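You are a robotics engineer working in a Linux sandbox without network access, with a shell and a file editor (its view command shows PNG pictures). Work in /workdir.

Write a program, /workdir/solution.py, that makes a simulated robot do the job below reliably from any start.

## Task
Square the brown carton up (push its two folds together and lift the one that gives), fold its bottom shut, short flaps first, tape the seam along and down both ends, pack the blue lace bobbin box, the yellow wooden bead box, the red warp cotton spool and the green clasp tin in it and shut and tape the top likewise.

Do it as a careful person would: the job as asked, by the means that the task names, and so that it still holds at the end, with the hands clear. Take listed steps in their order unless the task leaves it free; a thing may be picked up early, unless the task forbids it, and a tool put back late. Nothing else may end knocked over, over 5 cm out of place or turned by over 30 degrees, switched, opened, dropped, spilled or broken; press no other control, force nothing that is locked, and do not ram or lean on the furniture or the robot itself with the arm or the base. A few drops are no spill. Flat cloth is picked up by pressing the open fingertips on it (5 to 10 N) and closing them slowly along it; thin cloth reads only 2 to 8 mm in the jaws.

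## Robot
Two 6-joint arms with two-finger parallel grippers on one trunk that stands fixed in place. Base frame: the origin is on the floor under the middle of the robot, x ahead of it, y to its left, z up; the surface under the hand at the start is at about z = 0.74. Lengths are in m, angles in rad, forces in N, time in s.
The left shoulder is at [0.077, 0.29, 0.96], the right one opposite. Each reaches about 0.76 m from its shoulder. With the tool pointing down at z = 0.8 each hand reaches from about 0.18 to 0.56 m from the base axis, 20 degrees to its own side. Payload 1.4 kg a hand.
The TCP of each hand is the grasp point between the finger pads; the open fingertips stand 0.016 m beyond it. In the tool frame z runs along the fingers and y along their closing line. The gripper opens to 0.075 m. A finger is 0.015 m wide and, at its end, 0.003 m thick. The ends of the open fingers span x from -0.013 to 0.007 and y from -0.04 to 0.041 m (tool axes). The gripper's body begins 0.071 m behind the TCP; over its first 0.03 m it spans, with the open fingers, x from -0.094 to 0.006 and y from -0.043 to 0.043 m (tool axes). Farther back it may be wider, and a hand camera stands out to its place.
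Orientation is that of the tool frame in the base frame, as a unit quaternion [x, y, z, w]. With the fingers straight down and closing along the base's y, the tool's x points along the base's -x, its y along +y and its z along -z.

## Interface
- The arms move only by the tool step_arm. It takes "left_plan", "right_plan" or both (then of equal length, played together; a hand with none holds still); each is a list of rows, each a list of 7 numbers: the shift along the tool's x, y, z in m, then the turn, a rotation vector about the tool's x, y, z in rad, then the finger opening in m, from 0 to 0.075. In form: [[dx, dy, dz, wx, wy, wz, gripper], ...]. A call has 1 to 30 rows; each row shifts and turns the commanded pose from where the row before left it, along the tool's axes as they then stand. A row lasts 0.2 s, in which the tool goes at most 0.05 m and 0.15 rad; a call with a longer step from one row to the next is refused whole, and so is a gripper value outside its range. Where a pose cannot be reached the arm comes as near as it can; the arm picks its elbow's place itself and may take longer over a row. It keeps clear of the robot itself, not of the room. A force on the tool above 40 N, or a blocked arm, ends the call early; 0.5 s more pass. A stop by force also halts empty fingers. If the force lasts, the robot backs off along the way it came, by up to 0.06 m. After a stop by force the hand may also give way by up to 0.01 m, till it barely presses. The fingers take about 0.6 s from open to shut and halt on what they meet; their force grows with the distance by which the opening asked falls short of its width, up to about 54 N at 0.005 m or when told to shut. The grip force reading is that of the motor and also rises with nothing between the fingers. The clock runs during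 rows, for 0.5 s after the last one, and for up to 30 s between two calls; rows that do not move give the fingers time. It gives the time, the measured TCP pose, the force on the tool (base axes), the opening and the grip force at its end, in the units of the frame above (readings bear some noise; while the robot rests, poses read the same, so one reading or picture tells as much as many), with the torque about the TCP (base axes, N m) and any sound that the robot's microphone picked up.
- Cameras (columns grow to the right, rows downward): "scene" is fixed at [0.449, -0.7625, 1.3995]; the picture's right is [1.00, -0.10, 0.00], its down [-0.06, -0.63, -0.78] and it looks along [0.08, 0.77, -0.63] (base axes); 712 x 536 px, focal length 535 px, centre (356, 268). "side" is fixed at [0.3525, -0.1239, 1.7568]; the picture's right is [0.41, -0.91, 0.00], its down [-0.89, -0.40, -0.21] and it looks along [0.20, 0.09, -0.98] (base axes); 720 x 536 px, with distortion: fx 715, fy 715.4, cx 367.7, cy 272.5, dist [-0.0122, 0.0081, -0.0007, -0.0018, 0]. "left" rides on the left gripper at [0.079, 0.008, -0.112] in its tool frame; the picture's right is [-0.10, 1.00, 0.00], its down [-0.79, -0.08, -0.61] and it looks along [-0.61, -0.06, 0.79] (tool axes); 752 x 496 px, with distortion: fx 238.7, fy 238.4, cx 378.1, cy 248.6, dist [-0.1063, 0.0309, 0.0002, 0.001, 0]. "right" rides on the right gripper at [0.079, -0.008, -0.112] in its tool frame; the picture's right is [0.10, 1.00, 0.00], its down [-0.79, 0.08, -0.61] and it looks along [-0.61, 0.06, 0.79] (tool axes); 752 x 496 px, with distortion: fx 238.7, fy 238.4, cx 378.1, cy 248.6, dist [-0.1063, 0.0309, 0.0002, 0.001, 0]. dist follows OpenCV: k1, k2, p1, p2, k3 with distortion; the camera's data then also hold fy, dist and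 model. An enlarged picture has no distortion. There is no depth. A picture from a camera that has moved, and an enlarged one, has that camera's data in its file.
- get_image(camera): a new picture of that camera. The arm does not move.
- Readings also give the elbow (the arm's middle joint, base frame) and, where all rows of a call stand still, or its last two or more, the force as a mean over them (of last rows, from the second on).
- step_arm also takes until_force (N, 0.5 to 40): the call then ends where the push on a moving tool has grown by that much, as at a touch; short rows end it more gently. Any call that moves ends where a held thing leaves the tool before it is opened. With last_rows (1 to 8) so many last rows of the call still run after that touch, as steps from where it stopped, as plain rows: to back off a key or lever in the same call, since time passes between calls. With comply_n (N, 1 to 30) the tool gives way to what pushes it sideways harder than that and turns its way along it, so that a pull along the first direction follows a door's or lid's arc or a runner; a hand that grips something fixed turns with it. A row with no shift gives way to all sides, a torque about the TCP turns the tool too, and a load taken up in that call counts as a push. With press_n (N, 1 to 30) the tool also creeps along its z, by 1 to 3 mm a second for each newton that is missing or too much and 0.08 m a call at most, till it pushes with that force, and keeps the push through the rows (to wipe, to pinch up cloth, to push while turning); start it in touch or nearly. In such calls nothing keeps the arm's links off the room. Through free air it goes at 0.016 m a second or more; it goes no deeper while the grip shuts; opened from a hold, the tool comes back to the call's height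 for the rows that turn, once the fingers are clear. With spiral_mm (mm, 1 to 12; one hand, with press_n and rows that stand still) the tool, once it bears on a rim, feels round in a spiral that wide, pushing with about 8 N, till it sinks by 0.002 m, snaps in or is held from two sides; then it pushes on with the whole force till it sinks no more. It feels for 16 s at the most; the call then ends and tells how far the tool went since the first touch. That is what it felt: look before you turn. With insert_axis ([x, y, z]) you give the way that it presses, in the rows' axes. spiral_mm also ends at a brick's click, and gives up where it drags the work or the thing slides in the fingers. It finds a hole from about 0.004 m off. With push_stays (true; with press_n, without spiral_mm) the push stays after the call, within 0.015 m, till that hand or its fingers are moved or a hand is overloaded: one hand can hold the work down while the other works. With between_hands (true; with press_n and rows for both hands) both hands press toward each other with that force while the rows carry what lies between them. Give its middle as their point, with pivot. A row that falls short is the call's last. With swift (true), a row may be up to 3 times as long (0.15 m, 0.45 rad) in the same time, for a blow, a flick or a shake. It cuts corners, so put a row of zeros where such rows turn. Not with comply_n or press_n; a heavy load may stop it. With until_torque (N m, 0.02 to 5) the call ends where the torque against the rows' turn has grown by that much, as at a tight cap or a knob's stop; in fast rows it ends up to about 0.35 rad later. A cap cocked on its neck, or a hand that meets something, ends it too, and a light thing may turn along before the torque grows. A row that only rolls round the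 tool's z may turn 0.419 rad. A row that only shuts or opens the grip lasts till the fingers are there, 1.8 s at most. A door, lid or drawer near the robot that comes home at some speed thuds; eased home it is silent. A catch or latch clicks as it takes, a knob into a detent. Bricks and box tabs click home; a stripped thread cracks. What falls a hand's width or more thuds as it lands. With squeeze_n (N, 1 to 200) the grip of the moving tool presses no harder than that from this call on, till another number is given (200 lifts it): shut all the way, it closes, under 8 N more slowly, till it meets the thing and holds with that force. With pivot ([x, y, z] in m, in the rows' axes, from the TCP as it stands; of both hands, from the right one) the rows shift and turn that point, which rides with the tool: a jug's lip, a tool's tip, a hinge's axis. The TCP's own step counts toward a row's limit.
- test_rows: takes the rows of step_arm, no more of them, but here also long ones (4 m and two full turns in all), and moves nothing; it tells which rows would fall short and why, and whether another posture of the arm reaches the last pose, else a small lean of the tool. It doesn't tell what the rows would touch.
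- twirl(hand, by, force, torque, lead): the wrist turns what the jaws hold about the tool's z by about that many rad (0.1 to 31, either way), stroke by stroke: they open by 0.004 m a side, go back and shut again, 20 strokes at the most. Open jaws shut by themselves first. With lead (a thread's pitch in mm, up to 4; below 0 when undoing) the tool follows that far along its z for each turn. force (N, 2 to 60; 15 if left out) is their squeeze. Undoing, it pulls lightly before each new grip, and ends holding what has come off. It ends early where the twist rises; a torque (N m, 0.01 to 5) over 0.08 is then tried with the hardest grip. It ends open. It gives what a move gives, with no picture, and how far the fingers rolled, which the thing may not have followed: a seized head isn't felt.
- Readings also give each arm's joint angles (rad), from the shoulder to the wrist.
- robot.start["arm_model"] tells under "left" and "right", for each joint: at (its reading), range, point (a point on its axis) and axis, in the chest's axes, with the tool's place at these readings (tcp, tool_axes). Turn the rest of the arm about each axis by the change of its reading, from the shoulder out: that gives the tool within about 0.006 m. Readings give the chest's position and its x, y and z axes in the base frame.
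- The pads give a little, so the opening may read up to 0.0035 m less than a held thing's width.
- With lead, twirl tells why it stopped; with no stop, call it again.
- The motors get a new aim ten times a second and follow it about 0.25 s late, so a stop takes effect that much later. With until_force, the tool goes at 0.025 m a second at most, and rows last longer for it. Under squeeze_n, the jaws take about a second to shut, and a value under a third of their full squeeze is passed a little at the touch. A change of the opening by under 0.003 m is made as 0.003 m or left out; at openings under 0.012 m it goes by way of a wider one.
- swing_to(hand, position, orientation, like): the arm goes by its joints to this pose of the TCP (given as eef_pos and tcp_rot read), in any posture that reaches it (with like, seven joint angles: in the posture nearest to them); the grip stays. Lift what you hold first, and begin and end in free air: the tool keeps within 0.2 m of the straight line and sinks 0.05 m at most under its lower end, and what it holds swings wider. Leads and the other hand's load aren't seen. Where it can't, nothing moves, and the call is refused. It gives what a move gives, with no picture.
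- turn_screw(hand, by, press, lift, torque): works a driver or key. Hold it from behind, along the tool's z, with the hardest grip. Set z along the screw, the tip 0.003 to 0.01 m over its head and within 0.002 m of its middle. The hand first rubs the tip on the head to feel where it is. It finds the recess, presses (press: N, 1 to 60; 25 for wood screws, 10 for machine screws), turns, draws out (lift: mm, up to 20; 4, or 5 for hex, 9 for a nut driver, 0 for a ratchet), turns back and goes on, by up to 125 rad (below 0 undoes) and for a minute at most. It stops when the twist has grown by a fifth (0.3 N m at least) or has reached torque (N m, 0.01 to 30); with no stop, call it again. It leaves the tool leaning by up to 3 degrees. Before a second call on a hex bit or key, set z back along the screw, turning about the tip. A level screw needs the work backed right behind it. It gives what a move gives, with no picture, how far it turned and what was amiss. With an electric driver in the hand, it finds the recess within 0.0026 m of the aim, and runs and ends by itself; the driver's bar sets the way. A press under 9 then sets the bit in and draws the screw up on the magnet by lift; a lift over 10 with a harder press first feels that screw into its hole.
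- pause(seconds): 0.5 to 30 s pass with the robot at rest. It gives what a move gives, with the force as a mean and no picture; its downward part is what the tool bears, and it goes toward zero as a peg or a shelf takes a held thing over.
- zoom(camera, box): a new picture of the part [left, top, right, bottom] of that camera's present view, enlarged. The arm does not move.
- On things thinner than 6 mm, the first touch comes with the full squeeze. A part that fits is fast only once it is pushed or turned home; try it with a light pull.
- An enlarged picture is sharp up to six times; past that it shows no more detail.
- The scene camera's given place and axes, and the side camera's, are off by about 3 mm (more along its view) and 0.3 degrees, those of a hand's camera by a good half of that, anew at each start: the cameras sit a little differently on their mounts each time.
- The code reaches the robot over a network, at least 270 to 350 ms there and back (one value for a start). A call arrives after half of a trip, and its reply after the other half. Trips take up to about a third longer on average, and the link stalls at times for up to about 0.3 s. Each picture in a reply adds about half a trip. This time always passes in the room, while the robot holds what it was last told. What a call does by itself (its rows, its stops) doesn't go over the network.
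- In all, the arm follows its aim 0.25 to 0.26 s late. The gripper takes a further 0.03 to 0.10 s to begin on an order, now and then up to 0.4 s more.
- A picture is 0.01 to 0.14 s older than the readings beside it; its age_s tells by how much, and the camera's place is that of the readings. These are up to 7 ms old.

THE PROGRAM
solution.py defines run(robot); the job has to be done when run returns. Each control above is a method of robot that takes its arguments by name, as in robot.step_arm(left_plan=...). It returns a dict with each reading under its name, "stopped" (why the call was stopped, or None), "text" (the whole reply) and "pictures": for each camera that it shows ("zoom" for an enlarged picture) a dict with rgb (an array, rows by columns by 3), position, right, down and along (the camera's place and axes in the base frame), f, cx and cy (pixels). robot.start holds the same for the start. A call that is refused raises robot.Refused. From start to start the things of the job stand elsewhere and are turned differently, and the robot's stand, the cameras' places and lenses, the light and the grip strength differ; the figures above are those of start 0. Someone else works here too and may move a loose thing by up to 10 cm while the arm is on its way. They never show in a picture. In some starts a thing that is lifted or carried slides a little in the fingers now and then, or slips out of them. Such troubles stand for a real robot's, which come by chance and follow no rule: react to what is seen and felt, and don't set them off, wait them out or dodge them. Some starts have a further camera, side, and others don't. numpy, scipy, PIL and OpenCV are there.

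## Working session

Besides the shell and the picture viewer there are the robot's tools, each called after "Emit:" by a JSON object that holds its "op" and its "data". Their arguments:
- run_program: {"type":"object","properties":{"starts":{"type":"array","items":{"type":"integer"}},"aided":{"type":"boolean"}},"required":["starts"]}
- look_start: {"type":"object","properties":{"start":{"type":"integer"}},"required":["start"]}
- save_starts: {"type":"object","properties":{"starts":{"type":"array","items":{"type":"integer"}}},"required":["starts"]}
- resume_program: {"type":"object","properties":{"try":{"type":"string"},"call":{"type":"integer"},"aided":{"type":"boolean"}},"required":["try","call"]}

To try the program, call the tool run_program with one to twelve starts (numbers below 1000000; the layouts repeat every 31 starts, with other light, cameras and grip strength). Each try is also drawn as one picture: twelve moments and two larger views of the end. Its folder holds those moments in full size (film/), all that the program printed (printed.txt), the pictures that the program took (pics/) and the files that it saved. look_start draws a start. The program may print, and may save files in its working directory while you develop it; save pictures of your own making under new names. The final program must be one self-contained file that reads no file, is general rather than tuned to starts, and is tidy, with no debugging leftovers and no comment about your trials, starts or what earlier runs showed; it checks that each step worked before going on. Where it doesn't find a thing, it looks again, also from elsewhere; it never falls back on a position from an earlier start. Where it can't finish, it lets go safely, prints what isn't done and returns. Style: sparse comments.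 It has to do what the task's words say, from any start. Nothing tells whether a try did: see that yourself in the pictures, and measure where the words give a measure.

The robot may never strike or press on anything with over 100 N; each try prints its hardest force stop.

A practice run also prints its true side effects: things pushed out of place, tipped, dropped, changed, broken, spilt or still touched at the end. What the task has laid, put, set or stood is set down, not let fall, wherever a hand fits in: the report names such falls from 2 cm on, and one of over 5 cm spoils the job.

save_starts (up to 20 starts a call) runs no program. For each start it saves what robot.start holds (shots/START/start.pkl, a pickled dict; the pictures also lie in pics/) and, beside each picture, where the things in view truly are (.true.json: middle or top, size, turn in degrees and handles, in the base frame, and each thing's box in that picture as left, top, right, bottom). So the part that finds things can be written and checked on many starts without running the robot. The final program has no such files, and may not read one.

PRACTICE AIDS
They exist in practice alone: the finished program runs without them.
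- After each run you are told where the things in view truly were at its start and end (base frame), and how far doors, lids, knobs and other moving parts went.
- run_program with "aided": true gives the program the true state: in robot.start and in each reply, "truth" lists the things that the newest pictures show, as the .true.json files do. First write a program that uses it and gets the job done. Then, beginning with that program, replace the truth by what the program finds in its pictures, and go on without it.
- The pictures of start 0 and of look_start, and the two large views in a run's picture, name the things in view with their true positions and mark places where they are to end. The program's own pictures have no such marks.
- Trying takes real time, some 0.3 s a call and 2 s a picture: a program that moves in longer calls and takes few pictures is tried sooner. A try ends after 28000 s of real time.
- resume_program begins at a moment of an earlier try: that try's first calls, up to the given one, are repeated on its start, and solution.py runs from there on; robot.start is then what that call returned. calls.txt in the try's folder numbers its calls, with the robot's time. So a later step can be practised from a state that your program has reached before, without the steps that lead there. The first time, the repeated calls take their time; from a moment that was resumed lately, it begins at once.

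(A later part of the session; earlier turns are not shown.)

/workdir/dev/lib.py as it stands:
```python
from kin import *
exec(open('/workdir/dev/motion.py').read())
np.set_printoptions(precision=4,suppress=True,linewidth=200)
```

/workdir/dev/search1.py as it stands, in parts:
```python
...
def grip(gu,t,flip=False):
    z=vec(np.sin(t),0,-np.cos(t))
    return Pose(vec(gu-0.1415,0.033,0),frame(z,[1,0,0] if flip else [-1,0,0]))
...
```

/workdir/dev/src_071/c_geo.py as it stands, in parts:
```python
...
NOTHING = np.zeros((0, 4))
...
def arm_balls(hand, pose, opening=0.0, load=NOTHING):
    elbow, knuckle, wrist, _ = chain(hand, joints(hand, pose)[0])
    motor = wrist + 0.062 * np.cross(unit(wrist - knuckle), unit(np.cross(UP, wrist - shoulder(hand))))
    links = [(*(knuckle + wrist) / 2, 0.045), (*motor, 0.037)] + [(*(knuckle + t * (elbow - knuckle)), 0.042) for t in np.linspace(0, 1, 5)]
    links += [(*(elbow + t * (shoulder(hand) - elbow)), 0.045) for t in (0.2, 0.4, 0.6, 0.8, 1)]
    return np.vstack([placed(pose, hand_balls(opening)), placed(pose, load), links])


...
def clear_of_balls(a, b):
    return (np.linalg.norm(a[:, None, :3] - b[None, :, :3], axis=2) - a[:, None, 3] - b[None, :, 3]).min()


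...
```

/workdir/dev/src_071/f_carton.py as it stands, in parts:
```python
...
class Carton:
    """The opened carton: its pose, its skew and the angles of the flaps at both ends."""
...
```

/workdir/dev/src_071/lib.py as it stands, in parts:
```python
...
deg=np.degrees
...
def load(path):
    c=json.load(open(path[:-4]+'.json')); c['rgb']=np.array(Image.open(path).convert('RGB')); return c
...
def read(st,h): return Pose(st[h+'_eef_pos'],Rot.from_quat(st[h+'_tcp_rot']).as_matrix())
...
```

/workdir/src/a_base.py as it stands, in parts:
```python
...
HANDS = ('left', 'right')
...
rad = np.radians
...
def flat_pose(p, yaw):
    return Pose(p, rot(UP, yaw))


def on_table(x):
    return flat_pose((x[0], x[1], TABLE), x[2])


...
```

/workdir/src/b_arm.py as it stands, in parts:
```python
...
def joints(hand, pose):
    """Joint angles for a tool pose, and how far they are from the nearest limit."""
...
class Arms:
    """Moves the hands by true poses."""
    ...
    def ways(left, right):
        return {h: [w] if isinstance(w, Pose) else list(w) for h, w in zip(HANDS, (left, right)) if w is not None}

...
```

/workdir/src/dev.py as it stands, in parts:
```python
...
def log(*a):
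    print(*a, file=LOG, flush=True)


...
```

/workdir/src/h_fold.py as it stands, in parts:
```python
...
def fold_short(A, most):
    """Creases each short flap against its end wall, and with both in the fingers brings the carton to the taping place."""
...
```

```bash
cd /workdir; grep -B12 -A8 'passed its limit at 69' runs/072_start23/log.txt | cut -c1-190 | head -30; echo; sed -n '/STEP 5/,/does not cover/p' runs/072_start20/log.txt | cut -c1-150; echo; grep -B9 'fingers missed' runs/072_start18/log.txt | cut -c1-150
```

```text
#197 t351 r [410 -189 832] e[-0 1 0|-0 0 0] F[-0 -0 3] o0.0 
#198 t354 l [449 124 998] e[-1 67 164|-4 10 -18] F[-5 -0 -3] o0.0 
#198 t354 r [416 -250 827] e[-1 -0 0|-0 0 -0] F[0 1 -1] o0.0 
#199 t356 l [449 128 1006] e[95 31 -34|1 -5 -41] F[3 -0 0] o74.8 ['left hand out of reach, approached as far as the arm can: row 1 (row 1: joint 4 at its end (1 is at the should']
#199 t356 r [428 -256 855] e[119 -61 -196|15 -17 -7] F[-1 1 -2] o74.8 
#201 t359 l [354 97 1039] e[-0 -0 -1|0 0 -0] F[4 -0 2] o74.8 
   carton [ 0.4069 -0.0678  0.006 ] [   0. -180.    2.    1.   -2.   -1.   -2.   87.   87.   95.   95.] 0.06
   carton [ 0.3642 -0.0725  0.6304] [  36. -180.    3.   -0.   -2.   -1.   -1.   87.   87.   95.   95.] 0.56
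   carton [ 0.3643 -0.0713  0.6231] [  36. -180.    3.   -1.   -1.   -2.   -2.   87.   87.   95.   95.] 0.57
   TRUE  [ 0.364 -0.072  0.86 ] 35 bb=90 bt=0 bw=93 fb=90 ft=0 lb=94 lt=0 lw=87 rb=90 rt=0 rw=87
   stance left [ 40.  99. 176.] -0.2
   stance right [ 37.  60. 237.] -0.25
#206 t369 l [285 66 870] e[10 8 36|0 -1 -2] F[0 -1 -2] o0.0 ['stopped in row 18 (right hand): the force on the tool passed its limit at 69 N (the readings are from after th']
#206 t369 r [620 -268 771] e[175 -65 -60|12 -19 -14] F[1 -1 5] o0.0 
!!SETBACK turn_over an arm was stopped (stopped in row 18 (right hand): the force on the tool passed its limit at 69 N (the readings are from after the stop); the commanded pose is now the m
#207 t370 l [285 66 870] e[0 -0 0|-0 -0 0] F[0 -1 -3] o8.0 
#208 t372 l [268 103 934] e[-1 1 -1|0 -0 0] F[2 -2 0] o8.0 
#210 t374 r [620 -263 778] e[1 3 5|1 -2 2] F[-4 2 2] o8.0 
#211 t376 r [601 -311 825] e[1 3 0|1 -2 2] F[-1 1 -2] o8.0 
#213 t380 l [294 130 1041] e[1 -1 1|0 0 0] F[-2 -2 -1] o75.0 
#213 t380 r [251 -186 1053] e[1 -0 2|0 -0 0] F[3 -1 2] o75.0 
   carton [ 0.3641 -0.0715  0.6235] [  36. -180.    3.   -1.   -2.   -2.   -1.   87.   87.   95.   95.] 0.64
   TRUE  [ 0.364 -0.072  0.86 ] 35 bb=90 bt=0 bw=93 fb=90 ft=0 lb=94 lt=0 lw=87 rb=90 rt=0 rw=87

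==== STEP 5 tape the bottom t 236.6
#135 t238 l [353 51 1040] e[0 -1 -0|-0 0 0] F[2 -1 -0] o75.0 
#135 t238 r [285 -232 1052] e[2 0 1|0 -0 -0] F[2 1 2] o74.7 
   carton [ 0.422  -0.1508  0.8342] [48.  0. -3. 52. 54. 90. 89. -0. -1. -3. -1.] 0.71
   TRUE  [ 0.426 -0.151  0.86 ] 48 bb=51 bt=2 bw=93 fb=53 ft=0 lb=98 lt=0 lw=87 rb=92 rt=0 rw=87
#140 t245 r [404 -610 831] e[0 -1 1|-1 0 0] F[0 -0 1] o49.7 
   spot gun [ 0.4321 -0.5319  1.0075] [ 0.431  -0.5304  1.0261] 0.61 101 ([0.437, -0.532, 0.769], 58.0, 0)
#142 t247 r [413 -594 796] e[0 0 2|-0 0 0] F[1 -2 0] o49.7 
#143 t249 r [420 -582 764] e[-1 -1 3|-1 0 0] F[-3 2 5] o49.7 
#144 t251 r [421 -582 764] e[1 -1 3|-0 -0 -0] F[2 -6 3] o21.8 
#146 t254 r [420 -587 902] e[-0 -6 -10|-2 1 1] F[-1 1 -5] o21.8 
   seat 0.994 18754.0
#148 t256 l [358 -92 1003] e[-1 1 1|0 -0 -0] F[-3 5 -2] o60.1 
   carton [ 0.423  -0.1496  0.8323] [48.  0. -3. 49. 53. 90. 89. -0. -2. -3. -1.] 0.78
#153 t260 l [358 -93 969] e[-0 0 3|0 -0 -0] F[1 -1 3] o60.1 
#154 t264 l [356 -93 929] e[16 -22 28|-7 -5 0] F[-6 6 21] o59.5 
#155 t270 r [557 -302 1062] e[-4 -0 -11|0 3 -1] F[4 -3 -2] o21.8 
   seat 0.871 16285.5
#157 t276 l [357 -93 928] e[9 -15 23|-5 -3 0] F[-7 8 21] o59.5 
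#157 t276 r [536 -242 1040] e[28 -24 -4|-9 -9 -3] F[7 -6 -3] o21.8 
   roller [   5. -108.  -59.] lean -1 side 1 yaw -0
#158 t279 r [536 -240 1085] e[28 -24 -4|-9 -9 -4] F[1 -3 -7] o21.8 
#159 t284 l [354 -93 926] e[17 -25 29|-7 -6 0] F[-4 5 22] o59.7 ['heard: rip, rip']
#159 t284 r [448 -159 1122] e[11 -0 14|-1 -5 0] F[2 -1 6] o21.8 
   roller [  9. -35.  20.] lean 13 side 1 yaw -1
#160 t287 l [356 -90 950] e[1 -0 -1|0 -0 -0] F[0 -0 -3] o60.1 
#161 t289 l [428 -75 951] e[2 -1 1|0 -1 -0] F[-5 3 -1] o0.0 
#162 t292 l [426 -74 923] e[-2 -16 29|-7 1 -2] F[-2 2 16] o0.0 
#163 t299 r [257 7 1075] e[-5 1 -11|-1 3 1] F[0 2 -2] o21.8 ['heard: snap']
#164 t301 r [224 38 1025] e[-3 5 -9|1 2 1] F[-0 -1 -3] o21.8 
#165 t304 r [235 31 982] e[-8 18 -7|7 4 3] F[-5 3 -2] o21.8 
   roller [  5. 120. -60.] lean 57 side 1 yaw -0
#166 t307 r [267 3 1016] e[-10 17 -9|5 4 3] F[-5 5 -6] o21.8 
#167 t308 r [281 -9 1030] e[-10 16 -6|5 4 3] F[-6 4 -4] o21.8 
#168 t310 r [292 -16 1041] e[-11 18 -4|5 4 3] F[-6 5 -1] o21.8 
#169 t311 r [304 -24 1049] e[-12 19 -2|6 4 3] F[-7 5 1] o21.8 
#170 t316 l [427 -35 997] e[1 -1 -3|0 0 0] F[-0 -1 -2] o0.0 
#170 t316 r [305 -36 1161] e[-6 -2 -15|-2 3 -0] F[-1 -2 -9] o21.8 
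#171 t318 l [351 288 970] e[0 -1 -1|-0 0 -0] F[3 0 1] o0.0 
#172 t325 r [418 -588 876] e[-3 -7 -6|-3 1 1] F[-3 4 -3] o21.8 
#173 t327 r [417 -589 797] e[-4 -8 -5|-3 1 1] F[-1 0 -3] o21.8 
#174 t328 r [420 -582 777] e[-1 -1 3|-1 -1 0] F[-0 -0 -0] o21.8 
#175 t330 r [422 -578 768] e[1 3 7|1 -1 -0] F[-4 3 3] o21.8 
#176 t332 r [421 -579 764] e[-0 2 3|0 -0 -0] F[-3 3 2] o49.8 
#177 t333 r [405 -607 830] e[0 1 -0|0 -0 -0] F[-2 4 -2] o49.8 
#178 t338 l [353 54 1038] e[-0 1 -2|0 1 0] F[-3 1 -2] o75.0 
#178 t338 r [281 -232 1052] e[-2 1 1|0 0 -0] F[-0 0 2] o74.7 
   carton [ 0.4295 -0.1589  0.87  ] [50. -0. -1. 87. 86. 90. 89. -3. -0. -3. -1.] 0.68
   TRUE  [ 0.433  -0.1585  0.86  ] 50 bb=86 bt=-0 bw=90 fb=83 ft=2 lb=97 lt=0 lw=90 rb=92 rt=0 rw=90
#183 t344 r [487 -374 978] e[-1 -1 1|-0 0 -0] F[2 -1 1] o74.7 
   taped [0.0169 0.0023 0.0087]
!!SETBACK seal the tape does not cover the seam and both ends

   plan left yellow wooden bead box [19. -0. -0. -1.] [0.0719 0.0181] 0.08
   plan right yellow wooden bead box [57. 22. 20.  6.] [0.0716 0.0083] 42.66
#383 t673 r [348 -290 970] e[-3 -1 -1|-0 -0 1] F[-2 0 0] o75.0 
   plan left yellow wooden bead box [19. -0. -0. -1.] [0.0719 0.0181] 0.08
#384 t679 l [577 250 837] e[2 0 1|-0 -0 -0] F[-7 1 0] o72.1 
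   spot yellow wooden bead box [0.6047 0.2507 0.0407] [0.605  0.251  0.0415] 0.87 71 ([0.603, 0.245, 0.758], 2.0, 0)
#386 t681 l [589 250 799] e[0 -1 1|-0 0 -0] F[-7 1 0] o72.1 
#387 t682 l [600 251 765] e[1 -0 2|-0 0 -0] F[-6 1 3] o72.1 
#388 t688 l [601 251 764] e[1 -1 -0|0 -0 -0] F[-4 0 1] o0.0 
!!SETBACK pack the fingers missed the yellow wooden bead box
```

```bash
cd /workdir; cat > /tmp/t2.py <<'E'
exec(open('/workdir/src/lib.py').read())
r=pickle.load(open('/workdir/runs/072_start23/rec.pkl','rb'))
for n,cmd,st in r:
    if n in (197,198,199):
        print(n, st['time'], st['stopped'], deg(st['left_joint angles']).round(), [l[:900] for l in st['text'].split('\n') if not l.startswith(('time','left_','right_','chest'))])
import re
for f in sorted(glob.glob('/workdir/runs/07*/rec.pkl')):
    for n,cmd,st in pickle.load(open(f,'rb')):
        if 'out of reach' in st['text']:
            print(f[14:26],n,[l[:330] for l in st['text'].split('\n') if 'out of reach' in l])
E
python3 /tmp/t2.py | cut -c1-1500 | head -40; grep -B22 '^#198 t354 l' runs/072_start23/log.txt | cut -c1-150; sed -n 197,201p runs/072_start23/calls.txt | cut -c1-300
```

```text
197 350.8 None [ 17.  32.   0.  64.  83.  35. -94.] ["left joints allow a turn about the tool's z of: [0.349, -1.047]", "right joints allow a turn about the tool's z of: [2.269, -1.745]"]
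198 353.5 None [ 11.  33.   0.  62.  87.  40. -99.] ["left joints allow a turn about the tool's z of: [0.175, -0.349]", "right joints allow a turn about the tool's z of: [2.443, -1.745]"]
199 355.7 None [ 10.  33.   0.  61.  88.  40. -98.] ['left hand out of reach, approached as far as the arm can: row 1 (row 1: joint 4 at its end (1 is at the shoulder); short by 0.02 m and 0.017 rad)', "left joints allow a turn about the tool's z of: [0.349, -0.175]", "right joints allow a turn about the tool's z of: [2.443, -1.745]"]
070_start5/r 168 ['right hand out of reach, approached as far as the arm can: row 3 (row 3: the arm would meet the other arm; short by 0.006 m and 0.0 rad)']
071_start11/ 58 ["right hand out of reach, approached as far as the arm can: row 7 (row 7: the arm would meet the robot's body; short by 0.003 m and 0.017 rad)"]
071_start11/ 60 ["right hand out of reach, approached as far as the arm can: row 1 (row 1: the arm would meet the robot's body; short by 0.003 m and 0.017 rad)"]
072_start17/ 112 ['right hand out of reach, approached as far as the arm can: row 1 (row 1: the arm would meet the other arm; short by 0.012 m and 0.0 rad)']
072_start17/ 116 ['right hand out of reach, approached as far as the arm can: row 3 (row 3: the arm would meet the other arm; short by 0.019 m and 0.0 rad)']
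072_start20/ 246 ["left hand out of reach, approached as far as the arm can: row 23 (row 23: the arm would meet the robot's body; short by 0.006 m and 0.017 rad)"]
072_start20/ 248 ["left hand out of reach, approached as far as the arm can: row 1 (row 1: the arm would meet the robot's body; short by 0.006 m and 0.017 rad)"]
072_start22/ 33 ["right hand out of reach, approached as far as the arm can: row 12 (row 12: the arm would meet the robot's body; short by 0.006 m and 0.017 rad)"]
072_start22/ 35 ["right hand out of reach, approached as far as the arm can: row 1 (row 1: the arm would meet the robot's body; short by 0.005 m and 0.017 rad)"]
072_start23/ 188 ['right hand out of reach, approached as far as the arm can: row 13 (row 13: joint 6 at its end (1 is at the shoulder); short by 0.008 m and 0.035 rad)']
072_start23/ 199 ['left hand out of reach, approached as far as the arm can: row 1 (row 1: joint 4 at its end (1 is at the shoulder); short by 0.02 m and 0.017 rad)']
#182 t326 r [485 -368 973] e[-5 -1 -5|-1 -0 -0] F[-2 3 -0] o74.8 
== MARK s5 call 182
==== STEP 6 change ends t 325.8
== MARK s6 call 182
==== STEP 7 turn the carton over t 325.8
#183 t328 l [356 50 1040] e[-1 1 -0|0 0 0] F[-3 2 -1] o75.0 
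#183 t328 r [287 -235 1049] e[1 -0 -2|-0 0 1] F[1 0 1] o74.8 
   carton [ 0.4273 -0.1549  0.8998] [  52. -180.    3.    0.   -2.   -1.   -2.   87.   87.   95.   95.] 0.71
   TRUE  [ 0.4275 -0.1545  0.86  ] 51 bb=90 bt=-0 bw=93 fb=90 ft=2 lb=95 lt=0 lw=87 rb=91 rt=0 rw=87
   stance left [ 41.  75. 179.] -0.37
   stance right [ 30.  35. 255.] -0.04
   !!MARGIN right 1.4 call 188 row 12 [ -21.    3.   68.   79.    7. -117.]
#188 t337 l [284 58 1030] e[-21 113 195|-4 10 -17] F[3 -2 2] o0.0 ['right hand out of reach, approached as far as the arm can: row 13 (row 13: joint 6
#188 t337 r [423 -270 1235] e[-112 -9 408|4 -55 -1] F[2 -3 2] o0.0 
#190 t341 r [534 -260 828] e[-1 1 1|0 -0 -0] F[5 -2 -0] o0.0 
   carton [ 0.4272 -0.154   0.902 ] [  52. -180.    3.    1.   -2.   -1.   -2.   87.   87.   95.   95.] 0.69
#195 t346 l [317 11 1041] e[-32 108 191|-3 10 -17] F[-2 2 -2] o0.0 
#195 t346 r [487 -229 829] e[-0 -2 -2|-1 -0 0] F[5 -2 -1] o0.0 
#196 t350 l [431 70 1023] e[-12 73 168|-3 10 -17] F[-6 -0 -2] o0.0 
#196 t350 r [410 -189 840] e[-0 1 -1|-0 0 0] F[3 -1 -2] o0.0 
#197 t351 l [428 71 1012] e[-15 74 167|-3 10 -18] F[6 -0 1] o0.0 
#197 t351 r [410 -189 832] e[-0 1 0|-0 0 0] F[-0 -0 3] o0.0 
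#198 t354 l [449 124 998] e[-1 67 164|-4 10 -18] F[-5 -0 -3] o0.0 
197 350.8 s step_arm
198 353.5 s step_arm
199 355.7 s step_arm
200 356.7 s swing_to
201 358.8 s step_arm
```

```bash
cd /workdir; cat > /tmp/scan.py <<'E'
exec(open('/workdir/src/lib.py').read())
class S:
    def __init__(s,carton):
        s.carton=carton; s.cmd={}; s.rows=[]; s.heard=''; s.grip={'left':0.06,'right':0.02}; s.load={h:NOTHING for h in HANDS}; s.things={}; s.packed={}
    def move(s,left=None,right=None,grip=None,**k):
        s.grip.update(grip or {})
        w=Arms.ways(left,right)
        for i in range(max(map(len,w.values()),default=0)):
            for h in w: s.cmd[h]=w[h][min(i,len(w[h])-1)]
            s.rows.append((dict(s.cmd),dict(s.grip)))
    def read(s,h): return s.cmd[h]
    def pause(s,t): pass
def approach(A,grip,**p): A.move(grip=grip,**p)
def go(A,boxes,grip=None,**p): A.move(grip=grip,**p)
take_gun=lay_gun=where=lambda A: None
check_seat=rest=lambda *a: None
room=lambda *a: []
def score(place,step):
    global TAPING
    TAPING=place
    A=S(Carton(place*flat_pose((0,0,0.17),0))); step(A)
    m={h:min(joints(h,c[h])[1] for c,g in A.rows if h in c) for h in HANDS}
    ap=min(clear_of_balls(*[arm_balls(h,c[h],g[h]) for h in HANDS]) for c,g in A.rows if len(c)==2)
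    return f"{deg(m['left']):4.0f}{deg(m['right']):4.0f}{ap*1000:4.0f}"
for x in (0.425,0.445,0.465,0.48):
  for y in (-0.11,-0.13,-0.145,-0.165,-0.185):
    print(x,y,' || '.join(f'{yaw}:'+'|'.join(score(on_table((x,y,rad(yaw))),st) for st in (lambda A:fold_short(A,157),fold_long,tape)) for yaw in (34,40,46,52)))
E
python3 /tmp/scan.py
```

```text
0.425 -0.11 34:  36  16 107|  21  35  30|  -5  18  -6 || 40:  30   6 107|  36  43  30|   9  21  29 || 46:  24  -2 107|  42  43  30|  24  25  62 || 52:  14  -2  92|  43  37  30|  37  28  61
0.425 -0.13 34:  33  15 107|  19  39  30|  -7  18   4 || 40:  27   5 107|  33  46  30|   8  21  42 || 46:  20  -2 102|  44  40  30|  22  25  62 || 52:  13  -3  84|  41  33  30|  35  27  61
0.425 -0.145 34:  32  14 107|  17  42  30|  -7  18  11 || 40:  25   5 107|  31  43  30|   6  22  52 || 46:  18  -2  98|  44  37  30|  20  25  62 || 52:   9  -4  76|  40  30  30|  33  25  61
0.425 -0.165 34:  26  12 107|  14  44  30|  -6  19  21 || 40:  20   3 107|  28  39  30|   4  22  61 || 46:  14  -3  89|  41  33  30|  17  25  62 || 52:   4  -6  64|  39  26  30|  30  21  61
0.425 -0.185 34:  19  10 107|  11  42  30|  -5  20  33 || 40:  13   1 101|  25  36  30|   1  23  62 || 46:   6  -4  80|  37  29  30|  14  26  62 || 52:  -4  -8  52|  38  23  30|  23  18  62
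0.445 -0.11 34:  36   7 107|  13  36  30|  -8  20 -15 || 40:  31  -2 107|  27  44  30|   1  24  24 || 46:  24  -2 106|  41  44  30|  16  28  61 || 52:  17  -3  88|  44  36  30|  29  22  61
0.445 -0.13 34:  34   7 107|  11  39  30|  -8  21  -2 || 40:  28  -2 107|  25  47  30|  -0  24  35 || 46:  21  -2 100|  38  40  30|  14  28  62 || 52:  13  -4  79|  42  33  30|  27  20  61
0.445 -0.145 34:  29   6 107|   9  42  30|  -7  21   7 || 40:  24  -2 107|  23  44  30|  -2  25  41 || 46:  18  -2  95|  36  37  30|  12  29  62 || 52:   9  -6  72|  41  30  30|  26  18  61
0.445 -0.165 34:  22   4 107|   6  46  30|  -6  22  18 || 40:  17  -2 106|  20  41  30|  -4  25  51 || 46:  11  -3  89|  33  34  30|  10  26  62 || 52:   3  -7  64|  40  26  30|  23  15  61
0.445 -0.185 34:  15   2 107|   3  44  30|  -6  23  26 || 40:  10  -2  99|  17  37  30|  -4  26  61 || 46:   3  -5  79|  30  30  30|   7  23  62 || 52:  -5  -9  55|  39  23  30|  19  11  61
0.465 -0.11 34:  36  -1 107|   4  37  30|  -9  23 -15 || 40:  31  -2 107|  19  44  30|  -7  27  15 || 46:  24  -3 103|  32  44  30|   8  26  56 || 52:  17  -9  82|  45  36  30|  21  15  62
0.465 -0.13 34:  29  -2 107|   2  40  30|  -8  23  -5 || 40:  25  -2 107|  16  47  30|  -6  27  25 || 46:  20  -3  97|  30  40  30|   6  24  62 || 52:  13 -10  74|  43  32  30|  20  13  61
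0.465 -0.145 34:  25  -2 107|   0  43  30|  -7  24   3 || 40:  20  -2 107|  15  45  30|  -5  28  33 || 46:  14  -3  92|  28  38  30|   4  22  62 || 52:   8 -10  67|  41  30  30|  18  11  61
0.465 -0.165 34:  18  -2 107|  -2  46  30|  -7  25  11 || 40:  13  -2 104|  12  41  30|  -5  29  46 || 46:   7  -4  85|  25  34  30|   2  19  62 || 52:   0 -10  58|  38  26  30|  15   8  61
0.465 -0.185 34:  11  -2 107|  -2  45  30|  -6  26  19 || 40:   6  -2  97|   9  38  30|  -4  27  53 || 46:   0  -6  75|  22  30  30|  -1  16  62 || 52:  -7 -11  50|  34  23  30|  12   4  61
0.48 -0.11 34:  32  -2 107|  -2  37  30|  -9  25 -17 || 40:  28  -2 107|  12  45  30|  -7  29  11 || 46:  23  -8 100|  26  43  30|   1  21  49 || 52:  17  -9  81|  39  35  30|  15   9  62
0.48 -0.13 34:  26  -2 107|  -2  40  30|  -8  25  -8 || 40:  22  -2 107|  10  47  30|  -6  30  23 || 46:  17  -9  94|  24  40  30|  -0  19  59 || 52:  10  -9  74|  37  32  30|  14   7  62
0.48 -0.145 34:  21  -2 107|  -2  43  30|  -7  26  -3 || 40:  17  -2 107|   8  45  30|  -5  28  33 || 46:  12  -9  90|  22  37  30|  -2  17  62 || 52:   5 -10  67|  35  29  30|  12   5  61
0.48 -0.165 34:  15  -2 107|  -2  46  30|  -7  27   5 || 40:  10  -2 103|   6  42  30|  -5  26  40 || 46:   5  -9  82|  19  34  30|  -3  14  62 || 52:  -2 -10  58|  32  26  30|   9   2  61
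0.48 -0.185 34:   8  -2 107|  -2  45  30|  -6  28  16 || 40:   3  -4  96|   2  38  30|  -4  22  48 || 46:  -3 -10  73|  16  30  30|  -2  11  62 || 52:  -9 -11  50|  28  22  30|   6  -1  61
```

```bash
cd /workdir; for s in 10 23; do sed -n '/STEP 13/,/long flap stays/p' runs/072_start$s/log.txt | grep -B7 -A22 'span' | grep -v '   carton' | cut -c1-150 | head -24; sed -n '/STEP 13/,/long flap stays/p' runs/072_start$s/log.txt | grep TRUE | tail -2;  done; sed -n '/STEP 13/,/STEP 14/p' runs/072_start18/log.txt | grep -B3 -A8 'span' | cut -c1-150
```

```text
#464 t840 l [484 -52 855] e[1 1 1|0 -0 -1] F[0 0 2] o0.0 
#464 t840 r [332 -215 910] e[-1 -1 -0|-0 0 -0] F[0 -0 2] o0.0 
#469 t844 l [464 -69 845] e[9 5 -4|1 -1 2] F[5 1 0] o0.0 
#469 t844 r [356 -190 910] e[-7 -1 -2|-0 2 1] F[-6 -3 -1] o0.0 
#470 t846 l [464 -70 846] e[15 7 -6|2 -2 3] F[4 4 -2] o0.0 
#470 t846 r [361 -181 905] e[-15 -0 -2|0 4 1] F[-10 -5 2] o0.0 
   span 6 0.1347
#471 t849 l [489 -62 844] e[25 9 -3|2 -4 5] F[6 6 0] o0.0 
#471 t849 r [366 -161 856] e[-25 5 9|4 6 2] F[-13 -12 16] o0.0 
#472 t851 l [485 -56 901] e[9 4 -5|1 -1 2] F[1 3 -2] o0.0 
#472 t851 r [366 -163 856] e[-18 12 13|6 4 2] F[-5 -4 12] o0.0 
#473 t855 l [421 -104 850] e[1 -4 14|-3 -1 -1] F[-5 4 7] o0.0 
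#473 t855 r [372 -164 856] e[-12 11 12|6 2 2] F[-4 -2 10] o0.0 
   long tips [array([ 0.0209,  0.0247, -0.0034]), array([-0.0396,  0.0314, -0.0016])]
#475 t860 l [462 -72 913] e[1 2 -1|0 0 0] F[-2 0 -1] o0.0 
#475 t860 r [356 -193 919] e[1 -0 1|0 0 -0] F[1 1 -2] o0.0 
#476 t864 l [356 53 975] e[1 0 0|0 0 0] F[3 -1 0] o74.9 
#476 t864 r [287 -231 987] e[1 1 1|0 0 -0] F[1 -0 0] o74.9 
   TRUE  [ 0.4635 -0.126   0.791 ] 31 bb=90 bt=5 bw=91 fb=90 ft=50 lb=90 lt=88 lw=89 rb=90 rt=86 rw=89
!!SETBACK shut a long flap stays up
   TRUE  [ 0.432  -0.1505  0.791 ] 43 bb=90 bt=0 bw=93 fb=90 ft=-0 lb=90 lt=85 lw=87 rb=90 rt=83 rw=87
   TRUE  [ 0.4635 -0.126   0.791 ] 31 bb=90 bt=5 bw=91 fb=90 ft=50 lb=90 lt=88 lw=89 rb=90 rt=86 rw=89
#510 t917 l [482 -56 857] e[-2 -1 4|-0 -0 -0] F[-0 0 1] o0.0 
#510 t917 r [335 -218 910] e[0 -0 -0|-1 0 0] F[-1 1 1] o0.0 
#515 t921 l [464 -73 846] e[8 3 -4|1 -2 2] F[8 1 -3] o0.0 
#515 t921 r [359 -192 910] e[-7 0 -3|-1 2 0] F[-2 -6 1] o0.0 
#516 t922 l [465 -75 849] e[16 4 -3|2 -3 3] F[2 5 -1] o0.0 
#516 t922 r [363 -184 904] e[-15 0 -3|-0 4 0] F[-3 -8 2] o0.0 
   span 6 0.1327
#517 t925 l [490 -66 846] e[25 7 -1|2 -4 5] F[8 5 0] o0.0 
#517 t925 r [367 -164 855] e[-25 6 8|4 6 2] F[-15 -13 18] o0.0 
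#518 t927 l [486 -60 903] e[9 3 -3|1 -1 2] F[0 1 -2] o0.0 
#518 t927 r [368 -166 855] e[-18 12 12|5 4 2] F[-4 -2 9] o0.0 
#519 t931 l [423 -111 850] e[1 -8 14|-3 -1 -1] F[-2 -1 4] o0.0 
#519 t931 r [374 -167 855] e[-11 12 11|5 2 1] F[-1 -2 9] o0.0 
   long tips [array([ 0.0192,  0.0217, -0.0037]), array([-0.0386,  0.0309, -0.0028])]
#521 t936 l [463 -77 914] e[1 -0 -1|0 -0 0] F[1 -1 -3] o0.0 
#521 t936 r [358 -197 916] e[1 -1 -2|-0 0 -0] F[2 0 -1] o0.0 
#522 t940 l [359 50 976] e[2 -0 1|-0 0 -0] F[4 -2 0] o74.8 
#522 t940 r [288 -232 986] e[1 2 -0|0 -0 -0] F[2 0 2] o75.0 
   TRUE  [ 0.4615 -0.1245  0.791 ] 39 bb=90 bt=3 bw=91 fb=90 ft=50 lb=90 lt=88 lw=89 rb=90 rt=86 rw=89
!!SETBACK shut a long flap stays up
   TRUE  [ 0.427 -0.154  0.791] 43 bb=90 bt=0 bw=93 fb=90 ft=-0 lb=90 lt=85 lw=87 rb=90 rt=82 rw=87
   TRUE  [ 0.4615 -0.1245  0.791 ] 39 bb=90 bt=3 bw=91 fb=90 ft=50 lb=90 lt=88 lw=89 rb=90 rt=86 rw=89
#557 t990 r [356 -190 910] e[-9 -0 -3|-1 2 0] F[-5 -4 4] o0.0 
#558 t992 l [464 -71 847] e[15 5 -5|2 -3 3] F[5 4 -1] o0.0 
#558 t992 r [361 -181 905] e[-16 1 -3|-0 4 1] F[-6 -6 5] o0.0 
   span 6 0.1338
#559 t995 l [468 -70 847] e[4 1 -1|0 -0 1] F[-0 2 0] o0.0 
#559 t995 r [385 -159 857] e[-6 9 10|4 1 1] F[-3 0 8] o0.0 
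#560 t996 l [476 -60 902] e[1 -0 -4|-0 0 0] F[-1 -0 -2] o0.0 
#560 t996 r [385 -163 857] e[0 13 14|5 -0 1] F[2 3 5] o0.0 
#561 t1000 l [424 -109 854] e[4 -8 17|-4 -2 -1] F[1 1 6] o0.0 
#561 t1000 r [385 -164 857] e[-0 12 14|5 -0 1] F[-1 2 6] o0.0 
   long tips [array([0.0207, 0.0197, 0.0003]), array([-0.03  ,  0.0228, -0.0003])]
#563 t1006 l [461 -74 911] e[0 -0 -3|0 0 1] F[-3 2 -1] o0.0 
```

```bash
cd /workdir; cat > /tmp/t3.py <<'E'
import glob,re
for f in sorted(glob.glob('/workdir/runs/07*/log.txt')):
    L=open(f).read().split('\n')
    for i,l in enumerate(L):
        if l.startswith('   plan left') and L[i+1].startswith('   plan right'):
            a,b=float(l.split()[-1]),float(L[i+1].split()[-1])
            if min(a,b)>0.9:
                sp=[x for x in L[i:i+40] if x.startswith('   spot ') and l.split()[2] in x]
                print(f[14:26],l.split()[2],a,b,[re.findall(r'\[[^\]]*\]',x)[0] for x in sp[:2]], l[l.index('['):l.index(']')+1])
E
python3 /tmp/t3.py; sed -n '/^def item_shape/,/^class Fit/p' src/d_eye.py | head -120; grep -n "ITEMS\b" src/d_eye.py
```

```text
070_start1/l yellow 1.17 19.4 ['[0.623  0.0484 1.4889]', '[0.47   0.31   0.0603]'] [52.  9. 11.  3.]
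070_start3/l yellow 3.98 20.72 ['[0.7062 0.0389 0.6877]', '[0.7088 0.041  0.6913]'] [ 57. -19. -24.  -5.]
070_start3/l yellow 4.27 23.16 ['[0.7088 0.041  0.6913]', '[0.7163 0.0431 0.5006]'] [ 56. -20. -25.   0.]
070_start3/l yellow 3.56 29.24 ['[0.7163 0.0431 0.5006]', '[0.7226 0.0428 0.2498]'] [ 57. -18. -20.  -1.]
070_start3/l yellow 3.64 32.49 ['[0.7228 0.0381 0.1815]'] [ 57. -17. -11.  -3.]
070_start4/l blue 2.61 10.82 ['[0.6389 0.0677 1.531 ]', '[ 0.44    0.28   -0.0907]'] [43.  6. 21. -5.]
071_start1/l yellow 1.16 19.45 ['[0.6229 0.0484 1.4887]', '[ 0.47    0.31   -0.0246]'] [50. 10. 10. -1.]
071_start12/ blue 2.39 90.52 ['[0.6372 0.0449 0.9003]', '[0.47   0.37   0.1216]'] [ 53.  -6. -24.   7.]
071_start13/ blue 3.71 308.47 ['[0.7392 0.2375 0.7585]', '[0.7418 0.2386 0.7609]'] [ 54. -11. -10.   1.]
071_start13/ blue 3.75 318.04 ['[0.7418 0.2386 0.7609]', '[0.7551 0.234  0.7842]'] [ 54. -14. -12.   1.]
071_start13/ blue 6.55 358.42 ['[0.7578 0.2338 0.7923]', '[0.6886 0.239  0.7905]'] [ 54. -11. -28.  -1.]
071_start3/l yellow 4.41 20.59 ['[0.7061 0.0388 0.689 ]', '[0.6442 0.0667 0.6923]'] [ 55. -20. -27.  -0.]
071_start4/l blue 2.21 10.95 ['[0.6387 0.0675 1.5316]', '[0.5515 0.0807 1.4892]'] [47.  8. 16. -2.]
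072_start17/ red 640.74 13.07 ['[ 0.4818 -0.5104  1.9163]'] [60.  0.  0. -3.]
072_start17/ red 938.02 12.28 ['[ 0.4821 -0.5094  0.649 ]', '[ 0.4837 -0.5088  1.5831]'] [-29.   0.   0.  45.]
072_start17/ red 637.05 13.71 ['[ 0.4817 -0.5104  1.9188]'] [ 60.   0.   0. -49.]
072_start17/ red 638.92 14.38 ['[ 0.4818 -0.5103  1.9221]'] [ 60.   0.   0. -86.]
def item_shape(name):
    length, width, height = ITEMS[name][1]
    if name not in ROUND:
        return block((0, 0, height / 2), vec(length, width, height) / 2)
    return drum((0, 0, height / 2), width / 2 - 0.0005, height / 2, 0.004 if 'spool' in name else 0.0)


def gun_parts():
    """Roll and handle; the origin is the roller's middle, x runs from the handle to it."""
    roll = drum((-0.105, 0.058, -0.0005), 0.0525, 0.0262, sides=20)
    handle = block((-0.23, 0.0334, 0.002), (0.0646, 0.009, 0.015))
    return [([roll], TAPE, [handle]), ([handle], RED, [roll])]


def moved(pose, parts):
    return [([pose(s) for s in solids], paint, [pose(s) for s in others]) for solids, paint, others in parts]


def item_parts(name):
    if 'tin' in name:
        return [([item_shape(name)], GREEN, []), ([drum((0, 0, 0.035), 0.0218, 0.0002)], Label(), [])]
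    return [([item_shape(name)], ITEMS[name][0], [])]


def flaps(end, angles):
    """Boxes for the flaps at +x, -x (the long ones), +y and -y, each turned inward by its angle."""
    boxes = []
    for out, angle in zip(np.array([(1, 0, 0), (-1, 0, 0), (0, 1, 0), (0, -1, 0)]), angles):
        hinge = out * (0.07, 0.1, 0) + (end * (0.05 - 0.003 * abs(out[1])) - 0.05) * UP
        axes = np.column_stack([mix(end * UP, -out, angle), np.cross(UP, out), mix(out, end * UP, angle)])
        boxes.append((Pose(hinge + 0.035 * axes[:, 0], axes), vec(0.035, 0.098 if out[0] else 0.067, 0.0015)))
    return boxes


def open_carton(skew, upper, lower):
    """The origin is the middle of the upper rim and y runs along the seam."""
    solids = [block((0, 0, -0.05), (0.0715, 0.1015, 0.0485))] + [p(CUBE * half) for p, half in flaps(1, upper) + flaps(-1, lower)]
    return [([s @ np.array([[np.cos(skew), np.sin(skew), 0], [0, 1, 0], [0, 0, 1]]) for s in solids], BROWN, [])]


SHAPES = {'carton': [(flat_carton(), BROWN, [])], 'gun': moved(GUN_MIDDLE, gun_parts()), **{name: item_parts(name) for name in ITEMS}}
247:ITEMS = {'blue lace bobbin box': (BLUE, (0.115, 0.04, 0.028)), 'yellow wooden bead box': (YELLOW, (0.075, 0.05, 0.036)),
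249:ROUND = [name for name, (_, size) in ITEMS.items() if size[0] == size[1]]
254:    length, width, height = ITEMS[name][1]
274:    return [([item_shape(name)], ITEMS[name][0], [])]
293:SHAPES = {'carton': [(flat_carton(), BROWN, [])], 'gun': moved(GUN_MIDDLE, gun_parts()), **{name: item_parts(name) for name in ITEMS}}
```

```bash
cd /workdir; grep -n ' plan ' runs/072_start17/log.txt | head -20 | cut -c1-130; sed -n 1,250p src/d_eye.py
```

```text
46:   plan left blue lace bobbin box [ 0. -0. -0. -0.] [0.065 0.015] 0.02
47:   plan right blue lace bobbin box [53. -1. -0. 40.] [0.0663 0.008 ] 2.65
49:   plan left blue lace bobbin box [ 0. -0. -0. -0.] [0.065 0.015] 0.02
62:   plan left yellow wooden bead box [11. -0.  1. -1.] [0.0661 0.0183] 0.03
63:   plan right yellow wooden bead box [39. -7. -8.  9.] [0.0702 0.0148] 0.72
64:   plan left yellow wooden bead box [11. -0.  1. -1.] [0.0661 0.0183] 0.03
93:   plan left yellow wooden bead box [11.  0. -0.  1.] [0.0668 0.0179] 0.03
94:   plan right yellow wooden bead box [40. -8. -8.  6.] [0.0733 0.0138] 0.75
96:   plan left yellow wooden bead box [11.  0. -0.  1.] [0.0668 0.0179] 0.03
113:   plan left red warp cotton spool [56.  0.  0. 50.] [0.06  0.015] 0.71
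114:   plan right red warp cotton spool [36.  0.  0. 65.] [0.06   0.0182] 0.28
115:   plan left red warp cotton spool [56.  0.  0. 50.] [0.06  0.015] 0.71
131:   plan left red warp cotton spool [59.  0.  0. 50.] [0.0724 0.0082] 1.19
132:   plan right red warp cotton spool [36.  0.  0. 62.] [0.0716 0.0182] 0.28
134:   plan right red warp cotton spool [36.  0.  0. 62.] [0.0716 0.0182] 0.28
142:   plan right red warp cotton spool [35.  0.  0. 65.] [0.075  0.0179] 33.52
148:   plan right red warp cotton spool [36.  0.  0. 61.] [0.0651 0.0184] 0.28
474:   plan left blue lace bobbin box [-0.  0. -0. -0.] [0.0611 0.015 ] 0.02
475:   plan right blue lace bobbin box [53. 15. 15. -4.] [0.0545 0.0083] 4.91
477:   plan left blue lace bobbin box [-0.  0. -0. -0.] [0.0611 0.015 ] 0.02


# ---------------------------------------------------------------- pictures

def camera_pose(pic):
    return Pose(pic['position'], Rot.from_matrix(np.column_stack([pic['right'], pic['down'], pic['along']])).as_matrix())


def nudge(x):
    return Pose(x[:3], Rot.from_rotvec(x[3:6]).as_matrix())


class View:
    """A picture, with colours scaled to make the table grey, and the balls that hide parts of it."""

    def __init__(self, pic, pose, balls, name='', slack=(0.002, 0.007)):
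        self.pose, self.balls, self.name, self.slack = pose, balls, name, np.repeat(slack, 3)
        self.focal = vec(pic['f'], pic.get('fy', pic['f']))
        self.centre = vec(pic['cx'], pic['cy']) - 0.5
        self.dist = pic.get('dist', (0,) * 5)
        self.rgb = np.asarray(pic['rgb'], np.float32)
        spots = np.array([(x, y, TABLE) for x in np.arange(0.33, 0.63, 0.015) for y in np.arange(-0.55, 0.4, 0.015)])
        colours = self.sample(self.rgb, self.project(spots[self.sees(spots)])) + 1
        colours = colours[np.abs(np.log(colours / colours[:, 1:2])).max(axis=1) < 0.3]
        self.grey = np.median(colours, axis=0) if len(colours) > 15 else vec(110, 115, 110)

    def project(self, points, pose=None):
        q = (pose or self.pose).inv()(points)
        xy = q[..., :2] / np.maximum(q[..., 2:], 0.3 * np.linalg.norm(q, axis=-1, keepdims=True))
        k1, k2, p1, p2, k3 = self.dist
        r = (xy ** 2).sum(axis=-1, keepdims=True)
        xy = xy * (1 + r * (k1 + r * (k2 + r * k3)) + 2 * xy @ vec(p2, p1)[:, None]) + r * vec(p2, p1)
        return xy * self.focal + self.centre

    def colours(self, points):
        return self.sample(self.rgb, self.project(points)) / self.grey

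    def sees(self, points):
        uv = self.project(points)
        inside = ((uv > 3) & (uv < vec(*self.rgb.shape[1::-1]) - 4)).all(axis=1)
        rays = points - self.pose.p
        length = np.linalg.norm(rays, axis=1, keepdims=True)
        centres = self.balls[:, :3] - self.pose.p
        along = rays / length @ centres.T
        hidden = (along > 0) & (along < length) & ((centres ** 2).sum(axis=1) - along ** 2 < self.balls[:, 3] ** 2)
        return inside & ~hidden.any(axis=1) & (rays @ self.pose.R[:, 2] > 0.35 * length[:, 0])

    @staticmethod
    def sample(image, uv):
        if not uv.size:
            return np.zeros(uv.shape[:-1] + image.shape[2:])
        grid = uv.reshape(len(uv), -1, 2).astype(np.float32)
        return cv2.remap(image, grid, None, cv2.INTER_LINEAR, borderMode=cv2.BORDER_REPLICATE).reshape(uv.shape[:-1] + image.shape[2:])


def struck(planes, origin, rays):
    """Where rays enter a convex solid, in ray lengths; infinite for a miss."""
    slope = rays @ planes[:, :3].T
    t = -(planes[:, :3] @ origin + planes[:, 3]) / np.where(np.abs(slope) < 1e-12, 1e-12, slope)
    enter, leave = np.where(slope < 0, t, 0).max(axis=1), np.where(slope < 0, np.inf, t).min(axis=1)
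    return np.where(enter < leave, enter, np.inf)


def outline(view, pose, solids, others=(), spacing=4):
    """Points on the outline of convex solids, as weights of their corners, and the outward direction in the picture."""
    eye, corners = pose.p, np.vstack(solids)
    hulls = [ConvexHull(s) for s in solids]
    ends, shares, outs, first = [], [], [], 0
    for solid, hull in zip(solids, hulls):
        front = hull.equations[:, :3] @ eye + hull.equations[:, 3] > 0
        for face, k in zip(*np.nonzero(front[:, None] & ~front[hull.neighbors])):
            pair = np.delete(hull.simplices[face], k)
            a, b = solid[pair] - eye
            n = int(np.linalg.norm(unit(a) - unit(b)) * view.focal[0] / spacing + 0.6)
            out = unit(np.cross(a, b))
            ends += [first + pair] * n
            shares += list((np.arange(n) + 0.5) / max(n, 1))
            outs += [out * np.sign(out @ (eye - solid.mean(axis=0)))] * n
        first += len(solid)
    weights = np.zeros((len(ends), len(corners)))
    if not ends:
        return weights, np.zeros((0, 2))
    ends, shares = np.array(ends), np.array(shares)
    weights[np.arange(len(ends))[:, None], ends] = np.column_stack([1 - shares, shares])
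    points = weights @ corners
    beside = points - eye + np.array(outs) * np.linalg.norm(points - eye, axis=1, keepdims=True) * 1.2 / view.focal[0]
    keep = view.sees(view.pose(pose.inv()(points)))
    for hull in hulls:
        keep &= np.isinf(struck(hull.equations, eye, beside))
    for solid in others:
        keep &= struck(ConvexHull(solid).equations, eye, beside) > 0.97
    uv = view.project(points, pose)
    along = view.project(points + 0.01 * (corners[ends[:, 1]] - corners[ends[:, 0]]), pose) - uv
    normal = along[:, ::-1] * (1, -1) / (np.linalg.norm(along, axis=1, keepdims=True) + 1e-12)
    normal *= np.sign(((view.project(eye + beside, pose) - uv) * normal).sum(axis=1, keepdims=True))
    return weights[keep], normal[keep]


def edge_profiles(view, uv, normal, paint, reach):
    """How much the picture looks like an outer edge of that paint, at half-pixel steps across the outline."""
    steps = np.arange(-reach - 2, reach + 2.1, 0.5)
    spots = uv[:, None] + steps[:, None] * normal[:, None]
    side = normal[:, None, ::-1] * (1, -1)
    colour = sum(view.sample(view.rgb, spots + k * side) for k in (-1.3, 0, 1.3)) / 3 / view.grey
    hue = paint.level((colour[:, 2:] + colour[:, :-2]) / 2)
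    gate = ndimage.maximum_filter1d(hue[:, :-6] - hue[:, 6:], 7, axis=1)
    rise = np.linalg.norm(colour[:, 2:-6] + colour[:, 3:-5] - colour[:, 5:-3] - colour[:, 6:-2], axis=2)
    return np.clip((gate - 0.15) / 0.25, 0, 1) * (rise / (ndimage.maximum_filter1d(rise, 7, axis=1) + 1e-6)) ** 4


class Fit:
    """Fits numbers, and a little slack in each camera's place, to outlines in pictures.

    shapes(x) lists (solids, paint, other solids); place(x, view) is that view's camera pose."""

    def __init__(self, views, shapes, guess, spread, place=lambda x, view: view.pose):
        self.views, self.shapes, self.place, self.size = views, shapes, place, len(guess)
        self.guess = np.concatenate([guess, np.zeros(6 * len(views))])
        self.spread = np.concatenate([spread] + [v.slack for v in views])
        self.all = self.guess.copy()
        self.error = np.array(spread, float)
        self.hits = self.counts = np.zeros((len(views), 1))

    @property
    def x(self):
        return self.all[:self.size]

    @property
    def support(self):
        return self.hits.sum() / (self.counts.sum() + 10)

    def slack(self, k):
        return self.all[self.size + 6 * k:self.size + 6 * k + 6]

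    def camera(self, k, x=None):
        return self.place(self.x if x is None else x, self.views[k]) * nudge(self.slack(k))

    def linearise(self, reach):
        tried = [self.x] + list(self.x + 1e-3 * np.diag(self.spread[:self.size]))
        shapes = [self.shapes(x) for x in tried]
        corners = [np.vstack([s for solids, _, _ in parts for s in solids]) for parts in shapes]
        slopes, edges, owners = [], [], []
        for k, view in enumerate(self.views):
            pose = self.camera(k)
            marks = [outline(view, pose, solids, others) for solids, _, others in shapes[0]]
            weights, normals = block_diag(*[w for w, _ in marks]), np.vstack([n for _, n in marks])
            part = np.repeat(np.arange(len(marks)), [len(n) for _, n in marks])
            points = weights @ corners[0]
            uv = view.project(points, pose)
            shifted = [view.project(weights @ c, self.camera(k, x)) for c, x in zip(corners[1:], tried[1:])]
            shifted += [view.project(points, pose * nudge(1e-3 * d)) for d in np.diag(view.slack)]
            slope = np.zeros((len(uv), len(self.all)))
            slope[:, np.r_[:self.size, self.size + 6 * k:self.size + 6 * k + 6]] = ((np.array(shifted) - uv) * normals).sum(axis=2).T * 1e3
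            slopes.append(slope)
            edges += [edge_profiles(view, uv[part == i], normals[part == i], paint, reach) for i, (_, paint, _) in enumerate(shapes[0])]
            owners.append(part + k * len(marks))
        return np.vstack(slopes), np.vstack(edges), np.concatenate(owners), len(shapes[0])

    def improve(self, reach, search=False):
        slopes, edges, owners, parts = self.linearise(reach)
        count, size = slopes.shape
        steps = np.arange(-reach, reach + 0.1, 0.5)
        known = (self.all - self.guess) / self.spread

        def struck_edges(moves, blur):
            wide = ndimage.maximum_filter1d(edges, 2 * int(2 * blur) + 1, axis=1)
            index = np.rint((moves @ slopes.T + reach) * 2).astype(int)
            return wide[np.arange(count), np.clip(index, 0, len(steps) - 1)] * ((index >= 0) & (index < len(steps)))

        def descend(move, widest):
            for width in np.geomspace(widest, 1.0, 8):
                pull = edges * np.exp(-0.5 * ((steps - (slopes @ move)[:, None]) / width) ** 2)
                mass = pull.sum(axis=1) + 1e-9
                weight = mass / (mass + 1) / (3 + width ** 2)
                normal = slopes.T * weight @ slopes + np.eye(size)
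                move = np.linalg.solve(normal, slopes.T @ (weight * (pull @ steps) / mass) - known)
            return move, normal

        tries = [descend(np.zeros(size), reach / 3)]
        if search and count:
            moves = np.zeros((3000, size))
            moves[:, :self.size] = np.random.default_rng(0).normal(size=(3000, self.size)) - known[:self.size]
            best = np.argsort(-struck_edges(moves, reach / 10).sum(axis=1))[:6]
            tries += [descend(m, reach / 8 + 1) for m in moves[best]]
        moves = np.array([m for m, _ in tries])
        hits = struck_edges(moves, 1)
        k = np.argmax(hits.sum(axis=1) - 1.5 * ((moves + known) ** 2).sum(axis=1))
        self.all = self.all + moves[k] * self.spread
        self.error = (np.sqrt(np.diag(np.linalg.inv(tries[k][1]))) * self.spread)[:self.size]
        self.hits, self.counts = [np.bincount(owners, w, len(self.views) * parts).reshape(-1, parts) for w in (hits[k], None)]
        return self

    def solve(self, reach=30):
        return self.improve(reach, True).improve(max(reach // 3, 6), True).improve(5)


# ---------------------------------------------------------------- shapes

def hue_and_depth(colours):
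    mean = colours.mean(axis=-1, keepdims=True)
    chroma = (colours - mean) / (mean + 0.08)
    return np.arctan2(chroma @ (0, 0.866, -0.866), chroma @ (1, -0.5, -0.5)), np.linalg.norm(chroma, axis=-1)


class Paint:
    """A range of hues (degrees) and saturations, against the table's grey."""

    def __init__(self, hue, width, least, most=9):
        self.hue, self.width, self.least, self.most = rad(hue), rad(width), least, most
        self.tint = 1.15 * np.cos(self.hue - rad([0, 120, 240]))

    def level(self, colours):
        return colours @ self.tint / (colours.mean(axis=-1) + 0.075)

    def covers(self, colours):
        hue, depth = hue_and_depth(colours)
        return (np.abs(wrap(hue - self.hue)) < self.width) & (depth > self.least) & (depth < self.most)


class Label:
    def level(self, colours):
        return 0.7 * np.log(colours[..., 0] + 0.05)


GREY = Paint(0, 181, -1, 0.16)
BROWN, TAPE, CARD, YELLOW = Paint(30, 10, 0.2, 0.52), Paint(28, 8, 0.52), Paint(30, 12, 0.2), Paint(45, 9, 0.45)
RED, GREEN, BLUE = Paint(2, 13, 0.45), Paint(135, 35, 0.2), Paint(-141, 25, 0.2)
CUBE = np.array([(x, y, z) for x in (-1, 1) for y in (-1, 1) for z in (-1, 1)], float)


def block(centre, half):
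    return CUBE * half + centre


def drum(centre, radius, half, bevel=0.0, sides=14):
    rings = [(radius, half - bevel)] + [(radius - bevel, half)] * (bevel > 0)
    return np.array([heading(2 * np.pi * k / sides) * r * 1.012 + s * z * UP for k in range(sides) for r, z in rings for s in (-1, 1)]) + centre


def flat_carton():
    def sheet(length, a, b):
        return np.array([(x, y, z + t) for x in (-length, length) for y, z in (a, b) for t in (-0.0015, 0.0015)])
    return [sheet(0.12, (-0.028, 0.0015), (0.17, 0.0015)), sheet(0.117, (-0.17, 0.0065), (-0.032, 0.0017)),
            sheet(0.117, (0.032, 0.0095), (0.17, 0.0047)), sheet(0.12, (-0.17, 0.01), (0.028, 0.01))]


ITEMS = {'blue lace bobbin box': (BLUE, (0.115, 0.04, 0.028)), 'yellow wooden bead box': (YELLOW, (0.075, 0.05, 0.036)),
         'red warp cotton spool': (RED, (0.047, 0.047, 0.043)), 'green clasp tin': (GREEN, (0.049, 0.049, 0.035))}
ROUND = [name for name, (_, size) in ITEMS.items() if size[0] == size[1]]
GUN_MIDDLE = flat_pose((0.1415, -0.0505, 0.029), 0)
```

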